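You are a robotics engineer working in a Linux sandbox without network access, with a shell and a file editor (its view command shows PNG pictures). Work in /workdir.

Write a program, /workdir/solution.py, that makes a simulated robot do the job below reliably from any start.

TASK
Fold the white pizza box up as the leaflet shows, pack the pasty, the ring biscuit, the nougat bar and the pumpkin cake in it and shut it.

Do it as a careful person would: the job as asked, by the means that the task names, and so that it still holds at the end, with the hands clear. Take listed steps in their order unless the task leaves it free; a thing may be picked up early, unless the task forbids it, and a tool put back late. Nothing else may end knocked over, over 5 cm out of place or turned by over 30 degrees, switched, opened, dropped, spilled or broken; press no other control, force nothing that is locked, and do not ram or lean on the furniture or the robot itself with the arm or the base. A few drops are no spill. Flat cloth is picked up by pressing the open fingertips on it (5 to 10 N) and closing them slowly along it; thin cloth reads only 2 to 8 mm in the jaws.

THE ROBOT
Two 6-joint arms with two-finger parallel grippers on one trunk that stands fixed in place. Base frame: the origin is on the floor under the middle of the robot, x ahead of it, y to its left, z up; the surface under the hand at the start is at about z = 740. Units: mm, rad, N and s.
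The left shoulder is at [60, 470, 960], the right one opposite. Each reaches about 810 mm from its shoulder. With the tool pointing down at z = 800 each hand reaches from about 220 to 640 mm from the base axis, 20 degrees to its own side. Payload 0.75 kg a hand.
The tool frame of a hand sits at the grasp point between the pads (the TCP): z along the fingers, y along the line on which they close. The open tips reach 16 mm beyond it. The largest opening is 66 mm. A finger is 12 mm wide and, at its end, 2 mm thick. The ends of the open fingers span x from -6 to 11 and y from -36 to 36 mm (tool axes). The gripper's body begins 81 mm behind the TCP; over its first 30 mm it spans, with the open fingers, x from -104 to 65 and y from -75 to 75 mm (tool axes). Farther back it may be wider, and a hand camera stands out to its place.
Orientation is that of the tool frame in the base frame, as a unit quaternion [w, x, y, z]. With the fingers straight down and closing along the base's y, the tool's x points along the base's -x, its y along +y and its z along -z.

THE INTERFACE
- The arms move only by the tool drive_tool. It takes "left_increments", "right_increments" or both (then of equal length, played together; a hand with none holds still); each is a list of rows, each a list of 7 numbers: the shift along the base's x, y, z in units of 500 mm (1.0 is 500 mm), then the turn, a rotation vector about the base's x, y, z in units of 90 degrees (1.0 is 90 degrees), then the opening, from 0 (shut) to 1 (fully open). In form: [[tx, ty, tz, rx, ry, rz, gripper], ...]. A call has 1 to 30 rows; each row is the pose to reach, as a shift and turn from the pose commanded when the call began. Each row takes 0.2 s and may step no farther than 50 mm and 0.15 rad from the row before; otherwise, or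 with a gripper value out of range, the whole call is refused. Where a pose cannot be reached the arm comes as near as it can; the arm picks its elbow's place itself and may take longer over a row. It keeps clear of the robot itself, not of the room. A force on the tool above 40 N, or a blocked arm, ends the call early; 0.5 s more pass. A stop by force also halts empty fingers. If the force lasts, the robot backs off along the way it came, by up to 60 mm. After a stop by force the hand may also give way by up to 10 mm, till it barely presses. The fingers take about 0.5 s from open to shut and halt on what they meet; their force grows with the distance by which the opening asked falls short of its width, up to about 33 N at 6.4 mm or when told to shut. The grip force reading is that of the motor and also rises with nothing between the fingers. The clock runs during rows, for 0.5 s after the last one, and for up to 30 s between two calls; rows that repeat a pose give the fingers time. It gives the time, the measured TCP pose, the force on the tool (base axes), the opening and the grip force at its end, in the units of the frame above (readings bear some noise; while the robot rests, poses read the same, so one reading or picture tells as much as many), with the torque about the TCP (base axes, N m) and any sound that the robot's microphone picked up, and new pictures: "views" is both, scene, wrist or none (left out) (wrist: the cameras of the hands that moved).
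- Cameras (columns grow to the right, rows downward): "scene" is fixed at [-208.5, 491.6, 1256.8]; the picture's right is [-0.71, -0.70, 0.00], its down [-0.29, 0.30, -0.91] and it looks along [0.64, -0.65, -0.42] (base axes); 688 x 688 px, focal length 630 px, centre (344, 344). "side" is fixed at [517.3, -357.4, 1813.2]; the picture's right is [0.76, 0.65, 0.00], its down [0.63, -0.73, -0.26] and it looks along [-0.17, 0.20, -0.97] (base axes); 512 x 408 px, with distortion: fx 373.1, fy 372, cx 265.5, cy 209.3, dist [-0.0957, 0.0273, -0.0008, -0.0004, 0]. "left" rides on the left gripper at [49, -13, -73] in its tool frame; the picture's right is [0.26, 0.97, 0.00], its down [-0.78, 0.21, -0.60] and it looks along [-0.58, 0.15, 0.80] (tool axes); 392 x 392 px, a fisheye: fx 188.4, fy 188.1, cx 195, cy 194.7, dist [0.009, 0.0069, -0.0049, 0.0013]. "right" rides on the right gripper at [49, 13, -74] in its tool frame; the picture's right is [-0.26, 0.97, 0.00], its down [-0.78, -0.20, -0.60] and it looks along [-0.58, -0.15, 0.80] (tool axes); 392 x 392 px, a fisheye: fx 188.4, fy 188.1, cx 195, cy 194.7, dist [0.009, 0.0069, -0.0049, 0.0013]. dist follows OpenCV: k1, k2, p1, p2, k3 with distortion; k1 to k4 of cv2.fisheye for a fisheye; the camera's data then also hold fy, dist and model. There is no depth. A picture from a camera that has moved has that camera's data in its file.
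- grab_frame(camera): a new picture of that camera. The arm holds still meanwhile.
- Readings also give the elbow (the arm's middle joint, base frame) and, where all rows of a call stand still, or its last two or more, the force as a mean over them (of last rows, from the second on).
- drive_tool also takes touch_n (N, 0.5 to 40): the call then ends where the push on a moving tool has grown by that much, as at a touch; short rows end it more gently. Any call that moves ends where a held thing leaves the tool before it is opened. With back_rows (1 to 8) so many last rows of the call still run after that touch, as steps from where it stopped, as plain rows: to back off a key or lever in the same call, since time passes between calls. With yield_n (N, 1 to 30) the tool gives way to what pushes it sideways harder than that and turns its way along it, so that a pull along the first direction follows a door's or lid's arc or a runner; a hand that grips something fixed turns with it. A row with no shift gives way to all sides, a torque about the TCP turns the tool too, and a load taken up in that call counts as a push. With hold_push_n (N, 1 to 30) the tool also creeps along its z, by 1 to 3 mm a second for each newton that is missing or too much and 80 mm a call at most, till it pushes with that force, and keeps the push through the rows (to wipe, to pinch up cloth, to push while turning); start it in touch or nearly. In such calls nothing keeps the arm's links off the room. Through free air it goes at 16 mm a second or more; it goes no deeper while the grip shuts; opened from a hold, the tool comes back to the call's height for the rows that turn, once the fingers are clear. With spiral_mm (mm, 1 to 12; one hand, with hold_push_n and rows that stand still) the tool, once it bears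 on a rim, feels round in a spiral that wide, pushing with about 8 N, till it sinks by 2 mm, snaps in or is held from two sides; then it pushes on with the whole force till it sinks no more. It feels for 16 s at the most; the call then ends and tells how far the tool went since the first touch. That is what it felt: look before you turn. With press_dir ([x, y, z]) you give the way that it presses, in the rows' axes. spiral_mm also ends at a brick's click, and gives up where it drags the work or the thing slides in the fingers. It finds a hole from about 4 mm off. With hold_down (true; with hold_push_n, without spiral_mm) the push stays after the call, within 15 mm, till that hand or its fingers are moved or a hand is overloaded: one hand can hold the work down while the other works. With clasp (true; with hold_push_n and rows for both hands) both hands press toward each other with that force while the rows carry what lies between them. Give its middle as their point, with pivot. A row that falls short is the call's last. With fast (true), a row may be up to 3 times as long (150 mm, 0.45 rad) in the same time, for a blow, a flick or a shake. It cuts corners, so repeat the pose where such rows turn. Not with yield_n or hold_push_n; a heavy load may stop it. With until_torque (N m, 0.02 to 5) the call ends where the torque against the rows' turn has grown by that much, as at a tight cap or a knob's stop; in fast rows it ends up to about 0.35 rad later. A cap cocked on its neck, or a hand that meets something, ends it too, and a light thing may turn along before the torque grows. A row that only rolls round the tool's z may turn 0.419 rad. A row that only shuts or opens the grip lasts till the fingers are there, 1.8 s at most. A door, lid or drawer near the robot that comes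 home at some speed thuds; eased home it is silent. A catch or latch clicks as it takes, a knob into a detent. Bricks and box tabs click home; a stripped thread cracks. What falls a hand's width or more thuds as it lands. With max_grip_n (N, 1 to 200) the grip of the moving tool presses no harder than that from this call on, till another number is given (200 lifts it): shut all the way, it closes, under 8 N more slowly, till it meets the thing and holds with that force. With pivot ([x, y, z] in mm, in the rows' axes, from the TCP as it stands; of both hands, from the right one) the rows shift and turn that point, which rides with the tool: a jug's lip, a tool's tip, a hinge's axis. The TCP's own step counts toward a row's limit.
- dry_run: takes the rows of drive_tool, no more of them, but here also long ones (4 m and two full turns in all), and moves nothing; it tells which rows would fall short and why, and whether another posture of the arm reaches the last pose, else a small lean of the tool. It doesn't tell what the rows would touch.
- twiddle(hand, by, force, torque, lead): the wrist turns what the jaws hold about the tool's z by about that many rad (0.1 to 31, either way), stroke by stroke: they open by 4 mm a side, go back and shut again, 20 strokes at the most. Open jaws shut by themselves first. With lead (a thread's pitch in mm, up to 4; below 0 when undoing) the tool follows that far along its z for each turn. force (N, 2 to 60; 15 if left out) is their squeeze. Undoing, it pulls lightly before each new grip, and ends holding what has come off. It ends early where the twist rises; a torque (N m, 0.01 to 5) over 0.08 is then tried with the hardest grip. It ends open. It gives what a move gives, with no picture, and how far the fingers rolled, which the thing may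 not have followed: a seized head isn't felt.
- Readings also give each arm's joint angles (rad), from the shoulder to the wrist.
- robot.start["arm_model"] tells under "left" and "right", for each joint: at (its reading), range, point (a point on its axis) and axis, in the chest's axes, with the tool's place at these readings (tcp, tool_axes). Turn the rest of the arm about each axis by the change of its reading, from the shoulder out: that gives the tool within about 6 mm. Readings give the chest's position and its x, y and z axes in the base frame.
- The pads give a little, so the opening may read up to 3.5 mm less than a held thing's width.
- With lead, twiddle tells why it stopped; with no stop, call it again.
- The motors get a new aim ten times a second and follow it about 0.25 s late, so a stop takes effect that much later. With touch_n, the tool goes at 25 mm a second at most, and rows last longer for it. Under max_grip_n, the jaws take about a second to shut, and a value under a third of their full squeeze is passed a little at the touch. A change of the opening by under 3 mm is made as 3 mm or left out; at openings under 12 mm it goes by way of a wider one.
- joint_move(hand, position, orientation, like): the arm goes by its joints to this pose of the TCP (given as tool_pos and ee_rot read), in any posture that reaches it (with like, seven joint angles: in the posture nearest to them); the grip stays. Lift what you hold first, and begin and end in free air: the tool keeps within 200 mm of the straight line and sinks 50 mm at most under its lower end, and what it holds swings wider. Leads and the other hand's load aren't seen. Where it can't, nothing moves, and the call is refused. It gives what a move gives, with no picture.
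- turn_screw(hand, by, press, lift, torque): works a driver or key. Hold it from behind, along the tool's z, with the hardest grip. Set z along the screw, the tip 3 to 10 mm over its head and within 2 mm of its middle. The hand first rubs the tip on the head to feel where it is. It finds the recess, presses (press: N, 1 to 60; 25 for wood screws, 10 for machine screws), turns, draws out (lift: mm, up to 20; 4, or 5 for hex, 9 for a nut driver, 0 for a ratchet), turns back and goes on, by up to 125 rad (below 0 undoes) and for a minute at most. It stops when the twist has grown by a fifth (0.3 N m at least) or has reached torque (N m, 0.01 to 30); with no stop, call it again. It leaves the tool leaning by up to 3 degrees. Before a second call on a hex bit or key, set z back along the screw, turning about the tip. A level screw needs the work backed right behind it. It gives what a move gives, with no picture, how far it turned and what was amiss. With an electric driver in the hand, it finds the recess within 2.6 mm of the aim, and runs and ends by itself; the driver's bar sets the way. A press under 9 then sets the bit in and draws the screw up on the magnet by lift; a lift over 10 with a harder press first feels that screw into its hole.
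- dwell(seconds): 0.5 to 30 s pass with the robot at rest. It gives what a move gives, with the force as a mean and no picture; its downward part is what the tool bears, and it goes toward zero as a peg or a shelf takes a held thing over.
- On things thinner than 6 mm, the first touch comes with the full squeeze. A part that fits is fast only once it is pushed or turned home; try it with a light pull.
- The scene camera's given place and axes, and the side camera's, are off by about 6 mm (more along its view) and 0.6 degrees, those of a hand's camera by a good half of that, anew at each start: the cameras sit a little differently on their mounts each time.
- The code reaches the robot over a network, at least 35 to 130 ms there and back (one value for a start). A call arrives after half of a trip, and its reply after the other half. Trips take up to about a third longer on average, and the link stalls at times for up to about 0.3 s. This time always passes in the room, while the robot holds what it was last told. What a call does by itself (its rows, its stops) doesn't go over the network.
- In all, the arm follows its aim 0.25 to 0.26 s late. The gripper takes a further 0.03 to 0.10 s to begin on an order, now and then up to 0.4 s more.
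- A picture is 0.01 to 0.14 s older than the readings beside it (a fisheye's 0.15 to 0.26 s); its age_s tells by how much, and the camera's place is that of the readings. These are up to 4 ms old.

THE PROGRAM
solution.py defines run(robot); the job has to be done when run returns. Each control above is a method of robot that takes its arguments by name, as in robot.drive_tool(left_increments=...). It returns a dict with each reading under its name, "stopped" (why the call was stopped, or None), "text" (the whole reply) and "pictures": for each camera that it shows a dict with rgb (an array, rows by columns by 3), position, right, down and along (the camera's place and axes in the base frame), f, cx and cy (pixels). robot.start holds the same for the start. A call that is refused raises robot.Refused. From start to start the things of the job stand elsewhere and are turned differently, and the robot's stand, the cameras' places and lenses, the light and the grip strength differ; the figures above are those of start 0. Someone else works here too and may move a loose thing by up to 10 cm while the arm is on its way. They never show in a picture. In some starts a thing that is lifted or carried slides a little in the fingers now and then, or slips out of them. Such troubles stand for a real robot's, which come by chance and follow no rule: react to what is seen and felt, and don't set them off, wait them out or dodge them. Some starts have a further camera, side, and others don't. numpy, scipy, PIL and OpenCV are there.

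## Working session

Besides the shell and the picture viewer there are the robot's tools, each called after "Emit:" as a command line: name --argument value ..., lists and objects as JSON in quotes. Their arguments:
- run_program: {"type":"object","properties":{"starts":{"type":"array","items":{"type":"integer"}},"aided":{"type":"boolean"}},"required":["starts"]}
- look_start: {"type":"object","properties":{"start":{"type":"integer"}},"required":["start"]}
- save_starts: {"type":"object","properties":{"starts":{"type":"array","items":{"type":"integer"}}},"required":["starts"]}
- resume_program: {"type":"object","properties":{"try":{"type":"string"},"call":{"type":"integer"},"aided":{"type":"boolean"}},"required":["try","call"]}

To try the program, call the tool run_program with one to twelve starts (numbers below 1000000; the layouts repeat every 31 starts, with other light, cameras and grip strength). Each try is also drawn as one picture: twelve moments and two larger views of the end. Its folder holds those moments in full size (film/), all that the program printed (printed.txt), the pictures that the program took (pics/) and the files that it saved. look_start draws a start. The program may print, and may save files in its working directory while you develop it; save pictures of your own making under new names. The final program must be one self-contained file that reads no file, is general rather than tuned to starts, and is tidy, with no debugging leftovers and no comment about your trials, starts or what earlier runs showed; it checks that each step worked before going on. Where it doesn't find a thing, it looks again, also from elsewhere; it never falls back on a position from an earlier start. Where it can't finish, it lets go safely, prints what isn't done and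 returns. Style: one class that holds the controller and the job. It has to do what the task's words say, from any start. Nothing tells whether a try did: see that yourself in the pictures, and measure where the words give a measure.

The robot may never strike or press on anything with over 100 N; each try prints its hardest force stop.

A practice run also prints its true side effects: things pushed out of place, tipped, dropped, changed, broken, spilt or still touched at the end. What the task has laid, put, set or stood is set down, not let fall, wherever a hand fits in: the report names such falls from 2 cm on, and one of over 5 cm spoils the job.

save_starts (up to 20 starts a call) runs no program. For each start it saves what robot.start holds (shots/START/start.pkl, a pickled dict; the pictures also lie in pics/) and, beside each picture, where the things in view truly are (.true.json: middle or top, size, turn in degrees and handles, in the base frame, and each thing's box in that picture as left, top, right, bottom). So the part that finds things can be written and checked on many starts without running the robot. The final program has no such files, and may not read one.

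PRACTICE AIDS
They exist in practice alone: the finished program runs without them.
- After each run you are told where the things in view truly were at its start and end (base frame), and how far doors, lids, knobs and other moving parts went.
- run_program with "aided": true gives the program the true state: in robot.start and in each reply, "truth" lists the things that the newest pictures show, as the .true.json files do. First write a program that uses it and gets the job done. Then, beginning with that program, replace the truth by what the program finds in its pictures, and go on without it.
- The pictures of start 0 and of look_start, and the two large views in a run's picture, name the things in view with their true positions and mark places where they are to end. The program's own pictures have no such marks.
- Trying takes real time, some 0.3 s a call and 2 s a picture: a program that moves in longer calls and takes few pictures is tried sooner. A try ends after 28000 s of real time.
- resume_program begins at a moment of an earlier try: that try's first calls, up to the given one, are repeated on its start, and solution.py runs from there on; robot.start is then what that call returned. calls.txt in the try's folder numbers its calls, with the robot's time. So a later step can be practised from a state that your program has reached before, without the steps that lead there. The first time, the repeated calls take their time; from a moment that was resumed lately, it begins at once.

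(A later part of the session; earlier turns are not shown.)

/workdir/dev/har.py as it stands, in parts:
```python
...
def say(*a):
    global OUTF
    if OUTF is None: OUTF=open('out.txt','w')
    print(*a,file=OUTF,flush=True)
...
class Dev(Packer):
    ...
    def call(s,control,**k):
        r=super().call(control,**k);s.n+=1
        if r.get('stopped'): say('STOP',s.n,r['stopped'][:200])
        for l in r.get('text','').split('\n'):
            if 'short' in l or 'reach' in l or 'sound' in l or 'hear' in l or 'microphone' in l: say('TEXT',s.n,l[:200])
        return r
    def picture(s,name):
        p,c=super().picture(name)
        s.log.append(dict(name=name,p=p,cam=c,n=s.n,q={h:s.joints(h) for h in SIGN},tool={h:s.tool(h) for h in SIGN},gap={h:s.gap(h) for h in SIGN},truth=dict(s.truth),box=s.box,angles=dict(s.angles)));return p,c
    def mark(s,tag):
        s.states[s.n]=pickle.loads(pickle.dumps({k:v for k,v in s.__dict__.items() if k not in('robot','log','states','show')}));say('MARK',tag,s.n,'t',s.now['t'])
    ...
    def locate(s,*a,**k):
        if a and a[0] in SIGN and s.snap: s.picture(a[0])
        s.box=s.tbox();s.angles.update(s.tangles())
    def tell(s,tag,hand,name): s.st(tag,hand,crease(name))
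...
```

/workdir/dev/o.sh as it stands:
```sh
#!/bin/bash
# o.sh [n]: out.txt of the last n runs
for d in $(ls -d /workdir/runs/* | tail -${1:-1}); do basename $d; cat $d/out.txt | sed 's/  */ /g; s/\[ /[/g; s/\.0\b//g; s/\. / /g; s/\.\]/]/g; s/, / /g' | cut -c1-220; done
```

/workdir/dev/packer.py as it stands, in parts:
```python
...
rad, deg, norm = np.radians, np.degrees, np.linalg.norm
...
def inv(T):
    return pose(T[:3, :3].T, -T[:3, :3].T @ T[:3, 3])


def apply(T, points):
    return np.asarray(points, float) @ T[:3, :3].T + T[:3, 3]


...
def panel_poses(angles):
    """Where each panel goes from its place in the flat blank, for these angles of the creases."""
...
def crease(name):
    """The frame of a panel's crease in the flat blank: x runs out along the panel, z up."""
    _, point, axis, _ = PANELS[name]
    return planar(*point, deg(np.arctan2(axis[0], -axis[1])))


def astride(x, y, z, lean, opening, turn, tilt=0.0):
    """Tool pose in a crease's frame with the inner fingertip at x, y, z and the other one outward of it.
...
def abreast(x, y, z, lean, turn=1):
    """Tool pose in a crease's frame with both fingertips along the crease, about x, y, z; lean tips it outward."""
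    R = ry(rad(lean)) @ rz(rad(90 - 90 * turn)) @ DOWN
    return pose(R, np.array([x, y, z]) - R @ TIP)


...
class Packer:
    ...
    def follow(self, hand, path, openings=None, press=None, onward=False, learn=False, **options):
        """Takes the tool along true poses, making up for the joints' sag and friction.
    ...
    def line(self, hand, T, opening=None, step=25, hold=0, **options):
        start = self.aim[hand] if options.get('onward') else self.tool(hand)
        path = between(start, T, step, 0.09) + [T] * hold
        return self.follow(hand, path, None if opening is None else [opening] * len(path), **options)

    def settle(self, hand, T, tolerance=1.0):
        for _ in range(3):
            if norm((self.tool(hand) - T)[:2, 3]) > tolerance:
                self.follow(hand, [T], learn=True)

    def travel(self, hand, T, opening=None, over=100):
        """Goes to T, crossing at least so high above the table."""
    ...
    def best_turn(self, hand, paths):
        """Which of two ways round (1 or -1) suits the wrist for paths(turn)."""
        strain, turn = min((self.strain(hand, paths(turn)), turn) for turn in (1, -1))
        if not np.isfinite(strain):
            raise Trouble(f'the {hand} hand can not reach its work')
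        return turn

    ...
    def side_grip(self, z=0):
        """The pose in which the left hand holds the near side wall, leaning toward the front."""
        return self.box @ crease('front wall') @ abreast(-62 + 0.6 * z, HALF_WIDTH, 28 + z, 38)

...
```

View /workdir/dev/m2.png

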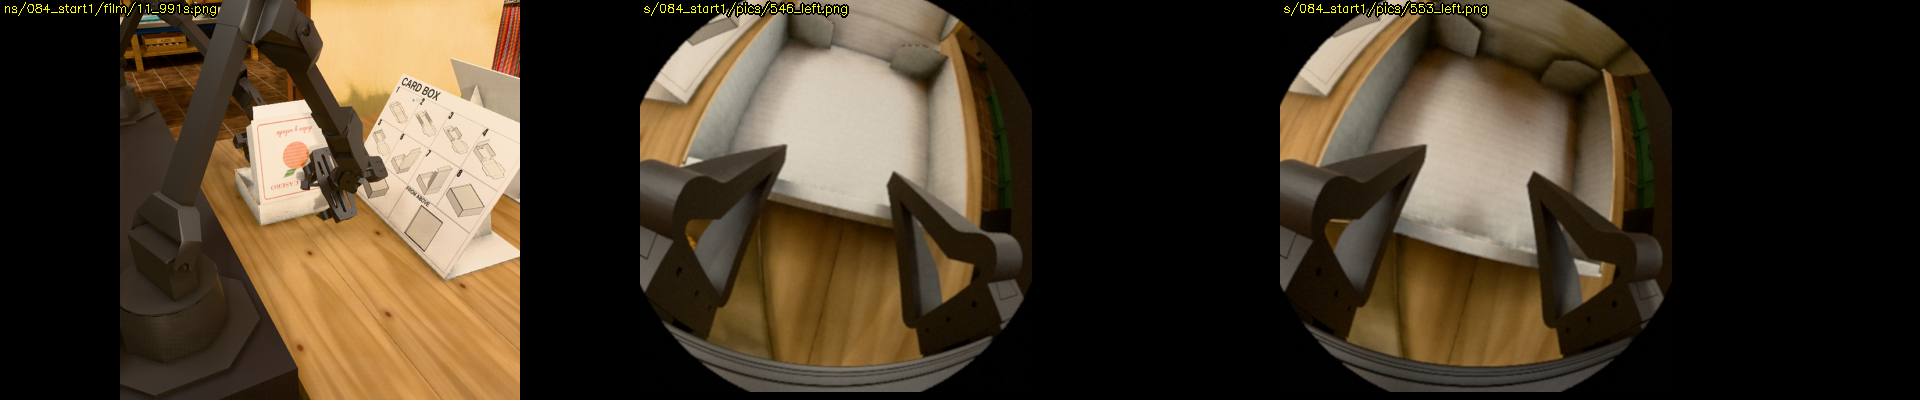

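```bash
cd /workdir; cat > solution.py <<'E'
import sys; sys.path.insert(0,'/workdir/dev')
from har import *
@main
def run(robot):
    c=Dev(robot,('084_start1',462));h='right';c.show=('P','L','K','Rw','Lw');c.locate()
    F=c.box@crease('back wall');FF=c.box@crease('front wall')
    c.follow('left',[c.side_grip()]*3,press=[8,4,0],onward=True)
    c.line('left',c.side_grip(),34,hold=2,onward=True)
    c.follow('left',[c.side_grip(z) for z in(10,25,45)]+[FF@abreast(x,y,z,40) for x,y,z in((-10,85,80),(20,70,80),(30,35,72),(30,0,66))])
    c.locate();F=c.box@crease('back wall');FF=c.box@crease('front wall')
    c.line('left',FF@abreast(14,0,40,40),60);c.line('left',FF@abreast(4,0,36,40),60,learn=True);c.picture('left');c.tell('left off','left','front wall');c.mark('braced')
    way=[(250,85),(225,90),(205,100),(185,112),(165,125),(140,140),(115,152),(95,160),(75,166),(62,135),(48,100),(34,72),(24,72),(14,72),(6,72),(0,72),(-5,72),(-10,72)]
    turn=c.best_turn(h,lambda t:[F@astride(x,0,z,-45,66,t) for x,z in way]);say(turn)
    R=lambda x,z,l=-45:F@astride(x,0,z,l,66,turn)
    c.travel(h,R(265,170),66,over=230);c.line(h,R(*way[0]))
    for part in(way[1:9],way[9:12],way[12:16],way[16:]):
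        if c.follow(h,[R(*w) for w in part],onward=True): return
        c.picture('right');c.tell('up',h,'back wall')
    c.mark('low')
    for x in(-15,-20,-27,-35,-43):
        if c.line(h,R(x,72),step=3,onward=True,hold=1): break
        c.tell(f'{x}',h,'back wall')
        if abs(c.now['right_force'][1])>14: break
    c.picture('left');c.mark('24')
E
```

```text
(no output)
```

Emit:
resume_program --try "084_start1" --call 462 --aided true

```text
start 1: the program ran to its end; ended at 985 s after 23 calls; force stops 0; side effects: bake box front is still touched; bake box lid is still touched; picture: runs/085_start1/film.png
truly, at the start (base frame, mm): white pizza box middle [369.0, -197.0, 741.0], turned 172.0 degrees; pasty middle [497.0, 80.0, 754.0], turned -160.0 degrees; white pizza box inside top [369.0, -199.0, 742.0], turned 172.0 degrees; ring biscuit middle [487.0, 157.0, 753.0], turned -164.0 degrees; nougat bar middle [452.0, 218.0, 753.0], turned -167.0 degrees; pumpkin cake middle [446.0, 276.0, 754.0], turned -162.0 degrees; white pizza box front wall middle [385.0, -77.0, 741.0], turned to -0.0 degrees (shut 90.0, open 0.0); white pizza box wall top middle [389.0, -49.0, 741.0], turned to -0.0 degrees (shut 90.0, open 0.0); white pizza box right front ear middle [270.0, -61.0, 741.0], turned to -0.0 degrees (shut 90.0, open 0.0); white pizza box inner wall middle [393.0, -22.0, 741.0], turned to 0.0 degrees (shut 90.0, open 0.0); baking sheet middle [470.0, 175.0, 744.0], turned -164.0 degrees; white pizza box right side middle [253.0, -181.0, 741.0], turned to 0.0 degrees (shut 90.0, open 0.0); white pizza box left front ear middle [501.0, -92.0, 741.0], turned to -0.0 degrees (shut 90.0, open 0.0); white pizza box left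 side middle [484.0, -213.0, 741.0], turned to 0.0 degrees (shut 90.0, open 0.0); white pizza box back wall middle [352.0, -317.0, 741.0], turned to -0.0 degrees (shut 90.0, open 0.0); white pizza box right back ear middle [237.0, -301.0, 741.0], turned to 0.0 degrees (shut 90.0, open 0.0)
truly, at the end (base frame, mm): white pizza box middle [396.0, -192.0, 741.0], turned -177.0 degrees; pasty middle [497.0, 80.0, 754.0], turned -160.0 degrees; white pizza box inside top [396.0, -194.0, 742.0], turned -177.0 degrees; ring biscuit middle [487.0, 157.0, 753.0], turned -164.0 degrees; nougat bar middle [452.0, 218.0, 753.0], turned -167.0 degrees; pumpkin cake middle [446.0, 276.0, 754.0], turned -162.0 degrees; white pizza box wall top middle [391.0, -100.0, 792.0], turned to 87.1 degrees (shut 90.0, open 0.0); white pizza box front wall middle [391.0, -97.0, 767.0], turned to 89.9 degrees (shut 90.0, open 0.0); white pizza box inner wall middle [391.0, -103.0, 767.0], turned to 92.1 degrees (shut 90.0, open 0.0); white pizza box back wall middle [401.0, -287.0, 767.0], turned to 91.0 degrees (shut 90.0, open 0.0); white pizza box right back ear middle [335.0, -280.0, 767.0], turned to 108.4 degrees (shut 90.0, open 0.0); white pizza box lid middle [397.0, -205.0, 833.0], turned to 62.1 degrees (shut 90.0, open 0.0); white pizza box lid flap middle [391.0, -106.0, 864.0], turned to 54.9 degrees (shut 90.0, open 0.0); white pizza box left lid wing middle [482.0, -188.0, 817.0], turned to 94.6 degrees (shut 90.0, open 0.0); white pizza box right lid wing middle [309.0, -198.0, 817.0], turned to 90.0 degrees (shut 90.0, open 0.0); white pizza box left side middle [488.0, -187.0, 767.0], turned to 89.1 degrees (shut 90.0, open 0.0)
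truly, parts that move: white pizza box front wall turns from 90 (shut) to 0 (open) degrees: -0 at the start, -0 to 90.5 on the way, 89.9 at the end; white pizza box wall top turns from 90 (shut) to 0 (open) degrees: -0 at the start, -0 to 87.1 on the way, 87.1 at the end; white pizza box right front ear turns from 90 (shut) to 0 (open) degrees: -0 at the start, -0 to 89.6 on the way, 89.6 at the end; white pizza box inner wall turns from 90 (shut) to 0 (open) degrees: 0 at the start, 0 to 92.4 on the way, 92.1 at the end; white pizza box right side turns from 90 (shut) to 0 (open) degrees: 0 at the start, 0 to 89.1 on the way, 89.1 at the end; white pizza box left front ear turns from 90 (shut) to 0 (open) degrees: -0 at the start, -0 to -0 on the way, -0 at the end; white pizza box left side turns from 90 (shut) to 0 (open) degrees: 0 at the start, 0 to 89.1 on the way, 89.1 at the end; white pizza box back wall turns from 90 (shut) to 0 (open) degrees: -0 at the start, -0.3 to 91.1 on the way, 91 at the end
```

```bash
cd /workdir; dev/o.sh
```

```text
085_start1
left off [7.6 32.9 36.3] [7.7 -26.9 35.8] g 59.8 0.1 F [-0 0 1] K26 L-2 Lw95? Rw90 P55? box [394 -195.2] 3
MARK braced 468 t 959.2
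1
up [71.1 0.7 166.5] [117.4 1.7 120.1] g 65.6 0.1 F [4 -2 -1] K65 L4 Lw95 Rw90 P55 box [394 -195] 3
up [31.4 -0.5 72.8] [77.6 0.1 26.3] g 65.6 0 F [-3 0 0] K67 L2 Lw95 Rw90 P55? box [394 -194.8] 3
up [-1.8 0.4 71.7] [44.5 0.8 25.7] g 65.3 0.1 F [-2 -2 -1] K91 L7 Lw95 Rw90 P55? box [394 -194.3] 3
up [-7 0.7 72 ] [39.4 1 26.1] g 65.3 0.2 F [1 -5 -0] K91 L19 Lw95 Rw90 P55? box [395 -192.5] 3
MARK low 479 t 976.8
-15 [-12.5 0.1 72.2] [33.6 0.3 26.4] g 65 0.1 F [1 -4 1] K91 L31 Lw95 Rw90 P55? box [395.5 -192.4] 3
-20 [-16.4 0.4 72.7] [29.7 0.9 26.8] g 65 0 F [-1 -5 0] K91 L40 Lw95 Rw90 P55? box [395.3 -192.2] 3
-27 [-26.1 0.7 73.2] [20.1 1.7 27 ] g 65.3 0 F [-1 -4 2] K91 L49 Lw95 Rw90 P55 box [395 -191.7] 3
-35 [-35.1 1.6 74.8] [11.2 3 28.4] g 65.6 0.1 F [1 -2 1] K91 L56 Lw95 Rw90 P55 box [396 -191.7] 3
-43 [-44.2 1.2 74.6] [1.9 2.1 28 ] g 65.6 0 F [-1 -2 1] K91 L62 Lw95 Rw90 P55 box [396 -192.3] 3
MARK 24 485 t 985.3
```

```bash
cd /workdir; cat > solution.py <<'E'
import sys; sys.path.insert(0,'/workdir/dev')
from har import *
@main
def run(robot):
    c=Dev(robot,('085_start1',485));h='right';c.show=('P','L','K','Rw','Lw');c.locate()
    F=c.box@crease('back wall');FF=c.box@crease('front wall');turn=1
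    R=lambda x,z,l=-45:F@astride(x,0,z,l,66,turn)
    def T(d,p,off=3,r=24):
        P=panel_poses({'back wall':90,'lid':90-d,'lid flap':p})['lid flap']@crease('lid flap')
        x,y,z=apply(inv(crease('front wall'))@P,[r,0,-off]);return FF@abreast(x,0,z,45)
    c.follow('left',[FF@abreast(x,0,z,45) for x,z in((15,45),(28,70),(32,100),(28,130),(12,145))]+[T(28,55,10)],[40]*6,onward=True)
    c.settle('left',T(28,55,10))
    c.picture('left');c.tell('over','left','front wall');c.mark('over')
    for d,p in((28,58),(26,72),(23,88),(20,100),(18,108),(14,107),(10,104)):
        c.line('left',T(d,p),step=4,onward=True,hold=1)
        c.tell(f'{d} {p}','left','front wall')
    c.line(h,R(-44,53+45*np.tan(rad(9))),step=4,onward=True,hold=1);c.tell('follow',h,'back wall');c.mark('tucked')
    c.follow('left',[FF@abreast(x,0,z,45) for x,z in((-6,65),(0,68),(10,75),(25,85))],onward=True);c.tell('left off',h,'back wall')
    for l,z,f in((-38,57,2),(-30,53,5),(-30,52,10)):
        c.line(h,R(2-66*np.cos(rad(l)),z,l),step=3,onward=True,hold=2,press=f);c.tell(f'press {f}',h,'back wall')
    c.picture('left');c.mark('pressed')
    c.follow(h,[R(-55+0.3*k,53+k,-30) for k in(0,2,4,7,10,20,40,60)],onward=True);c.tell('free',h,'back wall')
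    c.call('dwell',seconds=10);c.picture('left');c.tell('free',h,'back wall');c.mark('end')
E
```

```text
(no output)
```

Emit:
resume_program --try "085_start1" --call 485 --aided true

```text
start 1: the program ran to its end; ended at 1025 s after 21 calls; force stops 0; side effects: bake box lid is still touched; picture: runs/086_start1/film.png
truly, at the start (base frame, mm): white pizza box middle [369.0, -197.0, 741.0], turned 172.0 degrees; pasty middle [497.0, 80.0, 754.0], turned -160.0 degrees; white pizza box inside top [369.0, -199.0, 742.0], turned 172.0 degrees; ring biscuit middle [487.0, 157.0, 753.0], turned -164.0 degrees; nougat bar middle [452.0, 218.0, 753.0], turned -167.0 degrees; pumpkin cake middle [446.0, 276.0, 754.0], turned -162.0 degrees; white pizza box front wall middle [385.0, -77.0, 741.0], turned to -0.0 degrees (shut 90.0, open 0.0); white pizza box wall top middle [389.0, -49.0, 741.0], turned to -0.0 degrees (shut 90.0, open 0.0); white pizza box right front ear middle [270.0, -61.0, 741.0], turned to -0.0 degrees (shut 90.0, open 0.0); white pizza box inner wall middle [393.0, -22.0, 741.0], turned to 0.0 degrees (shut 90.0, open 0.0); baking sheet middle [470.0, 175.0, 744.0], turned -164.0 degrees; white pizza box right side middle [253.0, -181.0, 741.0], turned to 0.0 degrees (shut 90.0, open 0.0); white pizza box left front ear middle [501.0, -92.0, 741.0], turned to -0.0 degrees (shut 90.0, open 0.0); white pizza box left side middle [484.0, -213.0, 741.0], turned to 0.0 degrees (shut 90.0, open 0.0); white pizza box back wall middle [352.0, -317.0, 741.0], turned to -0.0 degrees (shut 90.0, open 0.0); white pizza box right back ear middle [237.0, -301.0, 741.0], turned to 0.0 degrees (shut 90.0, open 0.0)
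truly, at the end (base frame, mm): white pizza box middle [397.0, -185.0, 741.0], turned -178.0 degrees; pasty middle [497.0, 80.0, 754.0], turned -160.0 degrees; white pizza box inside top [397.0, -187.0, 742.0], turned -178.0 degrees; ring biscuit middle [487.0, 157.0, 753.0], turned -164.0 degrees; nougat bar middle [452.0, 218.0, 753.0], turned -167.0 degrees; pumpkin cake middle [446.0, 276.0, 754.0], turned -162.0 degrees; white pizza box lid middle [399.0, -243.0, 863.0], turned to 54.3 degrees (shut 90.0, open 0.0); white pizza box wall top middle [394.0, -92.0, 792.0], turned to 87.1 degrees (shut 90.0, open 0.0); white pizza box front wall middle [394.0, -89.0, 767.0], turned to 89.4 degrees (shut 90.0, open 0.0); white pizza box inner wall middle [394.0, -96.0, 767.0], turned to 92.0 degrees (shut 90.0, open 0.0); white pizza box back wall middle [401.0, -289.0, 765.0], turned to 71.5 degrees (shut 90.0, open 0.0); white pizza box left lid wing middle [484.0, -222.0, 854.0], turned to 94.6 degrees (shut 90.0, open 0.0); white pizza box left back ear middle [464.0, -275.0, 767.0], turned to 91.9 degrees (shut 90.0, open 0.0); white pizza box right back ear middle [337.0, -279.0, 767.0], turned to 91.5 degrees (shut 90.0, open 0.0); white pizza box right lid wing middle [311.0, -228.0, 854.0], turned to 90.0 degrees (shut 90.0, open 0.0); white pizza box lid flap middle [396.0, -169.0, 936.0], turned to 56.1 degrees (shut 90.0, open 0.0)
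truly, parts that move: white pizza box front wall turns from 90 (shut) to 0 (open) degrees: -0 at the start, -0 to 90.5 on the way, 89.4 at the end; white pizza box wall top turns from 90 (shut) to 0 (open) degrees: -0 at the start, -0 to 87.1 on the way, 87.1 at the end; white pizza box right front ear turns from 90 (shut) to 0 (open) degrees: -0 at the start, -0 to -0 on the way, -0 at the end; white pizza box inner wall turns from 90 (shut) to 0 (open) degrees: 0 at the start, 0 to 92.3 on the way, 92 at the end; white pizza box right side turns from 90 (shut) to 0 (open) degrees: 0 at the start, 0 to 89.1 on the way, 89.1 at the end; white pizza box left front ear turns from 90 (shut) to 0 (open) degrees: -0 at the start, -0 to -0 on the way, -0 at the end; white pizza box left side turns from 90 (shut) to 0 (open) degrees: 0 at the start, 0 to 89.1 on the way, 89.1 at the end; white pizza box back wall turns from 90 (shut) to 0 (open) degrees: -0 at the start, -0 to 91.1 on the way, 71.5 at the end
```

```bash
cd /workdir; dev/o.sh
```

```text
086_start1
over [-3.4 20.8 135.4] [-3.2 -19.2 135.2] g 40 0.1 F [-0 1 -0] K91 L62 Lw95 Rw90 P55 box [396 -191.7] 3
MARK over 490 t 991.3
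28 58 [-9.1 -18.7 129.9] [-8.9 21.3 129.9] g 40 0.1 F [-4 4 -0] K91 L62 Lw95 Rw90 P55 box [396 -191.7] 3
26 72 [-7.2 21.1 116.5] [-7.2 -19.2 116.4] g 40.3 0.1 F [-2 1 -0] K91 L64 Lw95 Rw90 P64 box [396 -191.7] 3
23 88 [-9.6 20.4 104.2] [-9.5 -19.6 104.3] g 40 0 F [-1 2 1] K89 L68 Lw95 Rw90 P82 box [396.7 -193.3] 3
20 100 [-12.2 20.2 92.2] [-12 -19.8 92.2] g 40 0 F [-1 2 1] K86 L69 Lw95 Rw90 P96 box [396.7 -192.3] 3
18 108 [-15.2 20.1 84.9] [-15.1 -19.9 84.9] g 40 0.1 F [-1 2 1] K86 L69 Lw95 Rw90 P103 box [396.7 -192.3] 3
14 107 [-11.6 21 71.6] [-11.5 -19 71.5] g 40 0 F [2 -1 -0] K86 L70 Lw95 Rw90 P93 box [396.7 -192.3] 3
10 104 [-9.3 20.5 59.1] [-9.1 -19.5 58.9] g 40 0.1 F [2 -1 0] K87 L73 Lw95 Rw90 P93 box [396.7 -192.3] 3
follow [-43.2 0.6 71.3] [2.3 2.3 23.7] g 65.9 1.1 F [-4 -4 15] K86 L72 Lw95 Rw90 P64 box [399.3 -190.7] 3
MARK tucked 498 t 1006.1
left off [-43 0.8 67.5] [3.2 2 20.5] g 65.9 0.4 F [-1 1 4] K86 L76 Lw95 Rw90 P52 box [399.7 -190.7] 3
press 2 [-48.1 0.4 56.5] [3.4 1.2 15.8] g 65.6 0 F [-1 -2 -1] K90 L85 Lw95 Rw90? P52 box [395.9 -191.4] 2
press 5 [-48.4 0.3 55.1] [8.6 1.1 22.1] g 65.9 1.2 F [-2 -4 6] K91 L86 Lw95 Rw90? P45 box [397.2 -187.6] 2
press 10 [-48.8 0.6 54.5] [8 2.1 21.1] g 65.9 0.8 F [-1 -4 14] K91 L87 Lw95 Rw90? P36 box [397.7 -186.6] 2
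MARK pressed 503 t 1011.8
free [-29.6 0.6 114.1] [27.1 1.7 81.2] g 65.6 0.1 F [-0 -1 -2] K72 L54 Lw95 Rw90 P56 box [397.3 -185.3] 2
free [-29.9 1.1 115.1] [26.9 2.4 82.2] g 65.6 0.2 F [-1 1 -2] K72 L54 Lw95 Rw90 P56 box [397.3 -185.3] 2
MARK end 506 t 1025
```

```bash
cd /workdir; cat > solution.py <<'E'
import sys; sys.path.insert(0,'/workdir/dev')
from har import *
@main
def run(robot):
    c=Dev(robot,('086_start1',490));h='right';c.show=('P','L','K','Rw','Lw');c.locate()
    F=c.box@crease('back wall');FF=c.box@crease('front wall');turn=1
    R=lambda x,z,l=-45:F@astride(x,0,z,l,66,turn)
    def T(d,p,off=3,r=24):
        P=panel_poses({'back wall':90,'lid':90-d,'lid flap':p})['lid flap']@crease('lid flap')
        x,y,z=apply(inv(crease('front wall'))@P,[r,0,-off]);return FF@abreast(x,0,z,45)
    c.follow('left',[T(d,p) for d,p in((28,58),(27,65),(26,72),(24.5,80),(23,88),(22,96),(21,103),(21,107))],onward=True);c.tell('bent','left','front wall')
    for d in(18,15,12,9):
        c.line(h,R(-45,52+46*np.tan(rad(d))),step=2,onward=True,hold=1);c.tell(f'right {d}',h,'back wall')
        if d>9: c.line('left',T(d,107,r=22),step=4,onward=True,hold=1);c.tell(f'left {d}','left','front wall')
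    c.mark('tucked')
    c.follow('left',[FF@abreast(x,0,z,45) for x,z in((-7,68),(0,70),(10,75),(25,85))],onward=True);c.tell('left off',h,'back wall')
    for l,z,f in((-38,57,2),(-30,53,5),(-30,52,10)):
        c.line(h,R(2-66*np.cos(rad(l)),z,l),step=3,onward=True,hold=2,press=f);c.tell(f'press {f}',h,'back wall')
    c.picture('left');c.mark('pressed')
    c.follow(h,[R(-55+0.5*k,53+k,-30) for k in(0,2,4,7,10,20,40,60,90,120)],onward=True);c.tell('free',h,'back wall')
    c.call('dwell',seconds=10);c.picture('left');c.tell('free',h,'back wall');c.mark('end')
E
```

```text
(no output)
```

Emit:
resume_program --try "086_start1" --call 490 --aided true

```text
start 1: the program ran to its end; ended at 1025 s after 16 calls; force stops 0; side effects: none; picture: runs/087_start1/film.png
truly, at the start (base frame, mm): white pizza box middle [369.0, -197.0, 741.0], turned 172.0 degrees; pasty middle [497.0, 80.0, 754.0], turned -160.0 degrees; white pizza box inside top [369.0, -199.0, 742.0], turned 172.0 degrees; ring biscuit middle [487.0, 157.0, 753.0], turned -164.0 degrees; nougat bar middle [452.0, 218.0, 753.0], turned -167.0 degrees; pumpkin cake middle [446.0, 276.0, 754.0], turned -162.0 degrees; white pizza box front wall middle [385.0, -77.0, 741.0], turned to -0.0 degrees (shut 90.0, open 0.0); white pizza box wall top middle [389.0, -49.0, 741.0], turned to -0.0 degrees (shut 90.0, open 0.0); white pizza box right front ear middle [270.0, -61.0, 741.0], turned to -0.0 degrees (shut 90.0, open 0.0); white pizza box inner wall middle [393.0, -22.0, 741.0], turned to 0.0 degrees (shut 90.0, open 0.0); baking sheet middle [470.0, 175.0, 744.0], turned -164.0 degrees; white pizza box right side middle [253.0, -181.0, 741.0], turned to 0.0 degrees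 (shut 90.0, open 0.0); white pizza box left front ear middle [501.0, -92.0, 741.0], turned to -0.0 degrees (shut 90.0, open 0.0); white pizza box left side middle [484.0, -213.0, 741.0], turned to 0.0 degrees (shut 90.0, open 0.0); white pizza box back wall middle [352.0, -317.0, 741.0], turned to -0.0 degrees (shut 90.0, open 0.0); white pizza box right back ear middle [237.0, -301.0, 741.0], turned to 0.0 degrees (shut 90.0, open 0.0)
truly, at the end (base frame, mm): pasty middle [497.0, 80.0, 754.0], turned -160.0 degrees; ring biscuit middle [487.0, 157.0, 753.0], turned -164.0 degrees; nougat bar middle [452.0, 218.0, 753.0], turned -167.0 degrees; pumpkin cake middle [446.0, 276.0, 754.0], turned -162.0 degrees; white pizza box wall top middle [391.0, -95.0, 792.0], turned to 87.2 degrees (shut 90.0, open 0.0); white pizza box front wall middle [391.0, -92.0, 767.0], turned to 89.5 degrees (shut 90.0, open 0.0); white pizza box inner wall middle [391.0, -98.0, 767.0], turned to 92.0 degrees (shut 90.0, open 0.0); white pizza box lid flap middle [391.0, -101.0, 764.0], turned to 88.8 degrees (shut 90.0, open 0.0); white pizza box lid middle [395.0, -191.0, 789.0], turned to 91.5 degrees (shut 90.0, open 0.0); white pizza box back wall middle [399.0, -283.0, 767.0], turned to 90.5 degrees (shut 90.0, open 0.0); white pizza box right lid wing middle [308.0, -192.0, 768.0], turned to 90.0 degrees (shut 90.0, open 0.0); white pizza box left lid wing middle [481.0, -185.0, 768.0], turned to 94.0 degrees (shut 90.0, open 0.0); white pizza box right side middle [304.0, -191.0, 767.0], turned to 89.4 degrees (shut 90.0, open 0.0); white pizza box left side middle [486.0, -184.0, 767.0], turned to 89.4 degrees (shut 90.0, open 0.0); box leaflet middle [629.0, -269.0, 873.0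], turned -93.0 degrees; baking sheet middle [470.0, 175.0, 744.0], turned -164.0 degrees
truly, parts that move: white pizza box front wall turns from 90 (shut) to 0 (open) degrees: -0 at the start, -0 to 89.9 on the way, 89.5 at the end; white pizza box wall top turns from 90 (shut) to 0 (open) degrees: -0 at the start, -0 to 87.2 on the way, 87.2 at the end; white pizza box right front ear turns from 90 (shut) to 0 (open) degrees: -0 at the start, -0 to -0 on the way, -0 at the end; white pizza box inner wall turns from 90 (shut) to 0 (open) degrees: 0 at the start, 0 to 92.1 on the way, 92 at the end; white pizza box right side turns from 90 (shut) to 0 (open) degrees: 0 at the start, 0 to 89.4 on the way, 89.4 at the end; white pizza box left front ear turns from 90 (shut) to 0 (open) degrees: -0 at the start, -0 to -0 on the way, -0 at the end; white pizza box left side turns from 90 (shut) to 0 (open) degrees: 0 at the start, 0 to 89.4 on the way, 89.4 at the end; white pizza box back wall turns from 90 (shut) to 0 (open) degrees: -0 at the start, -0 to 91 on the way, 90.5 at the end
```

```bash
cd /workdir; dev/o.sh
```

```text
087_start1
bent [-14.7 18.8 94.5] [-14.4 -21.2 94.6] g 40 0 F [0 0 0] K86 L69 Lw95? Rw90 P99 box [396.2 -192.4] 3
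right 18 [-44.7 1.6 68.8] [1.9 2.3 22.2] g 65.9 1 F [-2 -4 2] K86 L75 Lw95? Rw90 P102 box [397 -192.4] 3
left 18 [-12.2 19 86.1] [-12.1 -21 86.1] g 40 0 F [-4 5 1] K86 L75 Lw95? Rw90 P98 box [397 -192.4] 3
right 15 [-45 1.8 67.1] [1.4 2.8 20.4] g 65.9 1.1 F [1 -4 4] K86 L77 Lw95? Rw90 P100 box [397.2 -192.4] 3
left 15 [-10 19.2 74.5] [-9.7 -20.8 74.4] g 40 0 F [0 1 1] K86 L77 Lw95? Rw90 P99 box [397.2 -192.4] 3
right 12 [-44.3 2.2 64.9] [2 3.2 18.1] g 65.9 0.7 F [-0 -2 3] K86 L79 Lw95? Rw90 P101 box [397.4 -191.6] 3
left 12 [-10.4 20.4 66.2] [-10.2 -19.6 66.1] g 40 0 F [1 0 -0] K86 L79 Lw95? Rw90 P101 box [397.4 -191.6] 3
right 9 [-45 2.2 61.3] [1.3 2.8 14.5] g 65.9 1.3 F [1 -0 1] K87 L83 Lw95? Rw90 P102 box [397.8 -192.4] 3
MARK tucked 498 t 1005.5
left off [-44.9 2 61.2] [1.2 2.6 14.6] g 65.6 0 F [2 0 0] K87 L83 Lw95? Rw90 P92 box [397.8 -192.4] 3
press 2 [-47.3 1.9 56.4] [4.4 2.5 16 ] g 65.6 0.2 F [-0 -1 -1] K88 L88 Lw95? Rw90 P91 box [395 -190.2] 2
press 5 [-49.7 1.9 51.3] [7 2.4 18.4] g 65.6 0.1 F [1 -0 -1] K90 L91 Lw95? Rw90 P89 box [394 -188.4] 2
press 10 [-50.2 1.8 51 ] [6.8 2.7 18 ] g 65.9 0.8 F [1 -3 9] K91 L91 Lw95? Rw90 P89 box [395 -187.6] 2
MARK pressed 503 t 1011.2
free [8.9 2.7 173.7] [65.7 4 140.8] g 65.6 0 F [4 1 -1] K90 L92 Lw94 Rw90 P89 box [395 -187.6] 2
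free [9.4 2.2 174.2] [66.1 3.4 141.3] g 65.6 0 F [3 -0 -1] K90 L92 Lw94 Rw90 P89 box [395 -187.6] 2
MARK end 506 t 1024.8
```

```bash
cd /workdir
cat dev/lay.py | head -40; cat shots/5/*scene*.true.json 2>/dev/null | head -30; ls shots/5 shots/5/pics
```

```text
import sys,json,glob; sys.path.insert(0,'/workdir/dev')
from base import *
def truth(i):
    T={}
    for f in glob.glob(f'/workdir/shots/{i}/pics/*.true.json'):
        d=json.load(open(f));d=d if isinstance(d,list) else d.get('things',d)
        for t in d: T[t['name']]=t
    return T
if __name__=='__main__':
    W=np.full((4*400,8*300,3),255,np.uint8);names=set()
    for i in range(31):
        T=truth(i);names|=set(T);im=np.full((400,300,3),255,np.uint8);P=lambda p:np.int32(np.c_[(np.array(p)[:,0]-50)/3,(500-np.array(p)[:,1])/3])
        B=true_box(T)
        for n in NAMES: cv2.polylines(im,[P(app(B,np.c_[PANELS[n][3],np.zeros(len(PANELS[n][3]))]))],True,(0,0,0))
        for n,t in T.items():
            if 'pizza' in n: continue
            a,b=t['size'][:2];Q=np.array([[a,b,0],[-a,b,0],[-a,-b,0],[a,-b,0]])/2
            cv2.polylines(im,[P(app(pose(rz(rad(t['yaw'])),t['centre']),Q))],True,(0,0,255) if 'leaf' in n else (255,0,0))
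        cv2.circle(im,tuple(map(int,P([[60,470]])[0])),int(700/3),(0,180,0));cv2.circle(im,tuple(map(int,P([[60,-470]])[0])),200,(0,180,180));cv2.line(im,(38,0),(38,400),(150,150,150))
        cv2.putText(im,str(i),(200,20),0,.7,(0,0,0),2);cv2.rectangle(im,(0,0),(299,399),(0,0,0));W[i//8*400:i//8*400+400,i%8*300:i%8*300+300]=im
    cv2.imwrite('dev/m1.png',cv2.resize(W,None,fx=.8,fy=.8,interpolation=cv2.INTER_AREA));print([n for n in names if 'pizza' not in n])
shots/5:
pics
start.pkl

shots/5/pics:
000_left.json
000_left.png
000_left.true.json
000_right.json
000_right.png
000_right.true.json
000_scene.json
000_scene.png
000_scene.true.json
000_side.json
000_side.png
000_side.true.json
```

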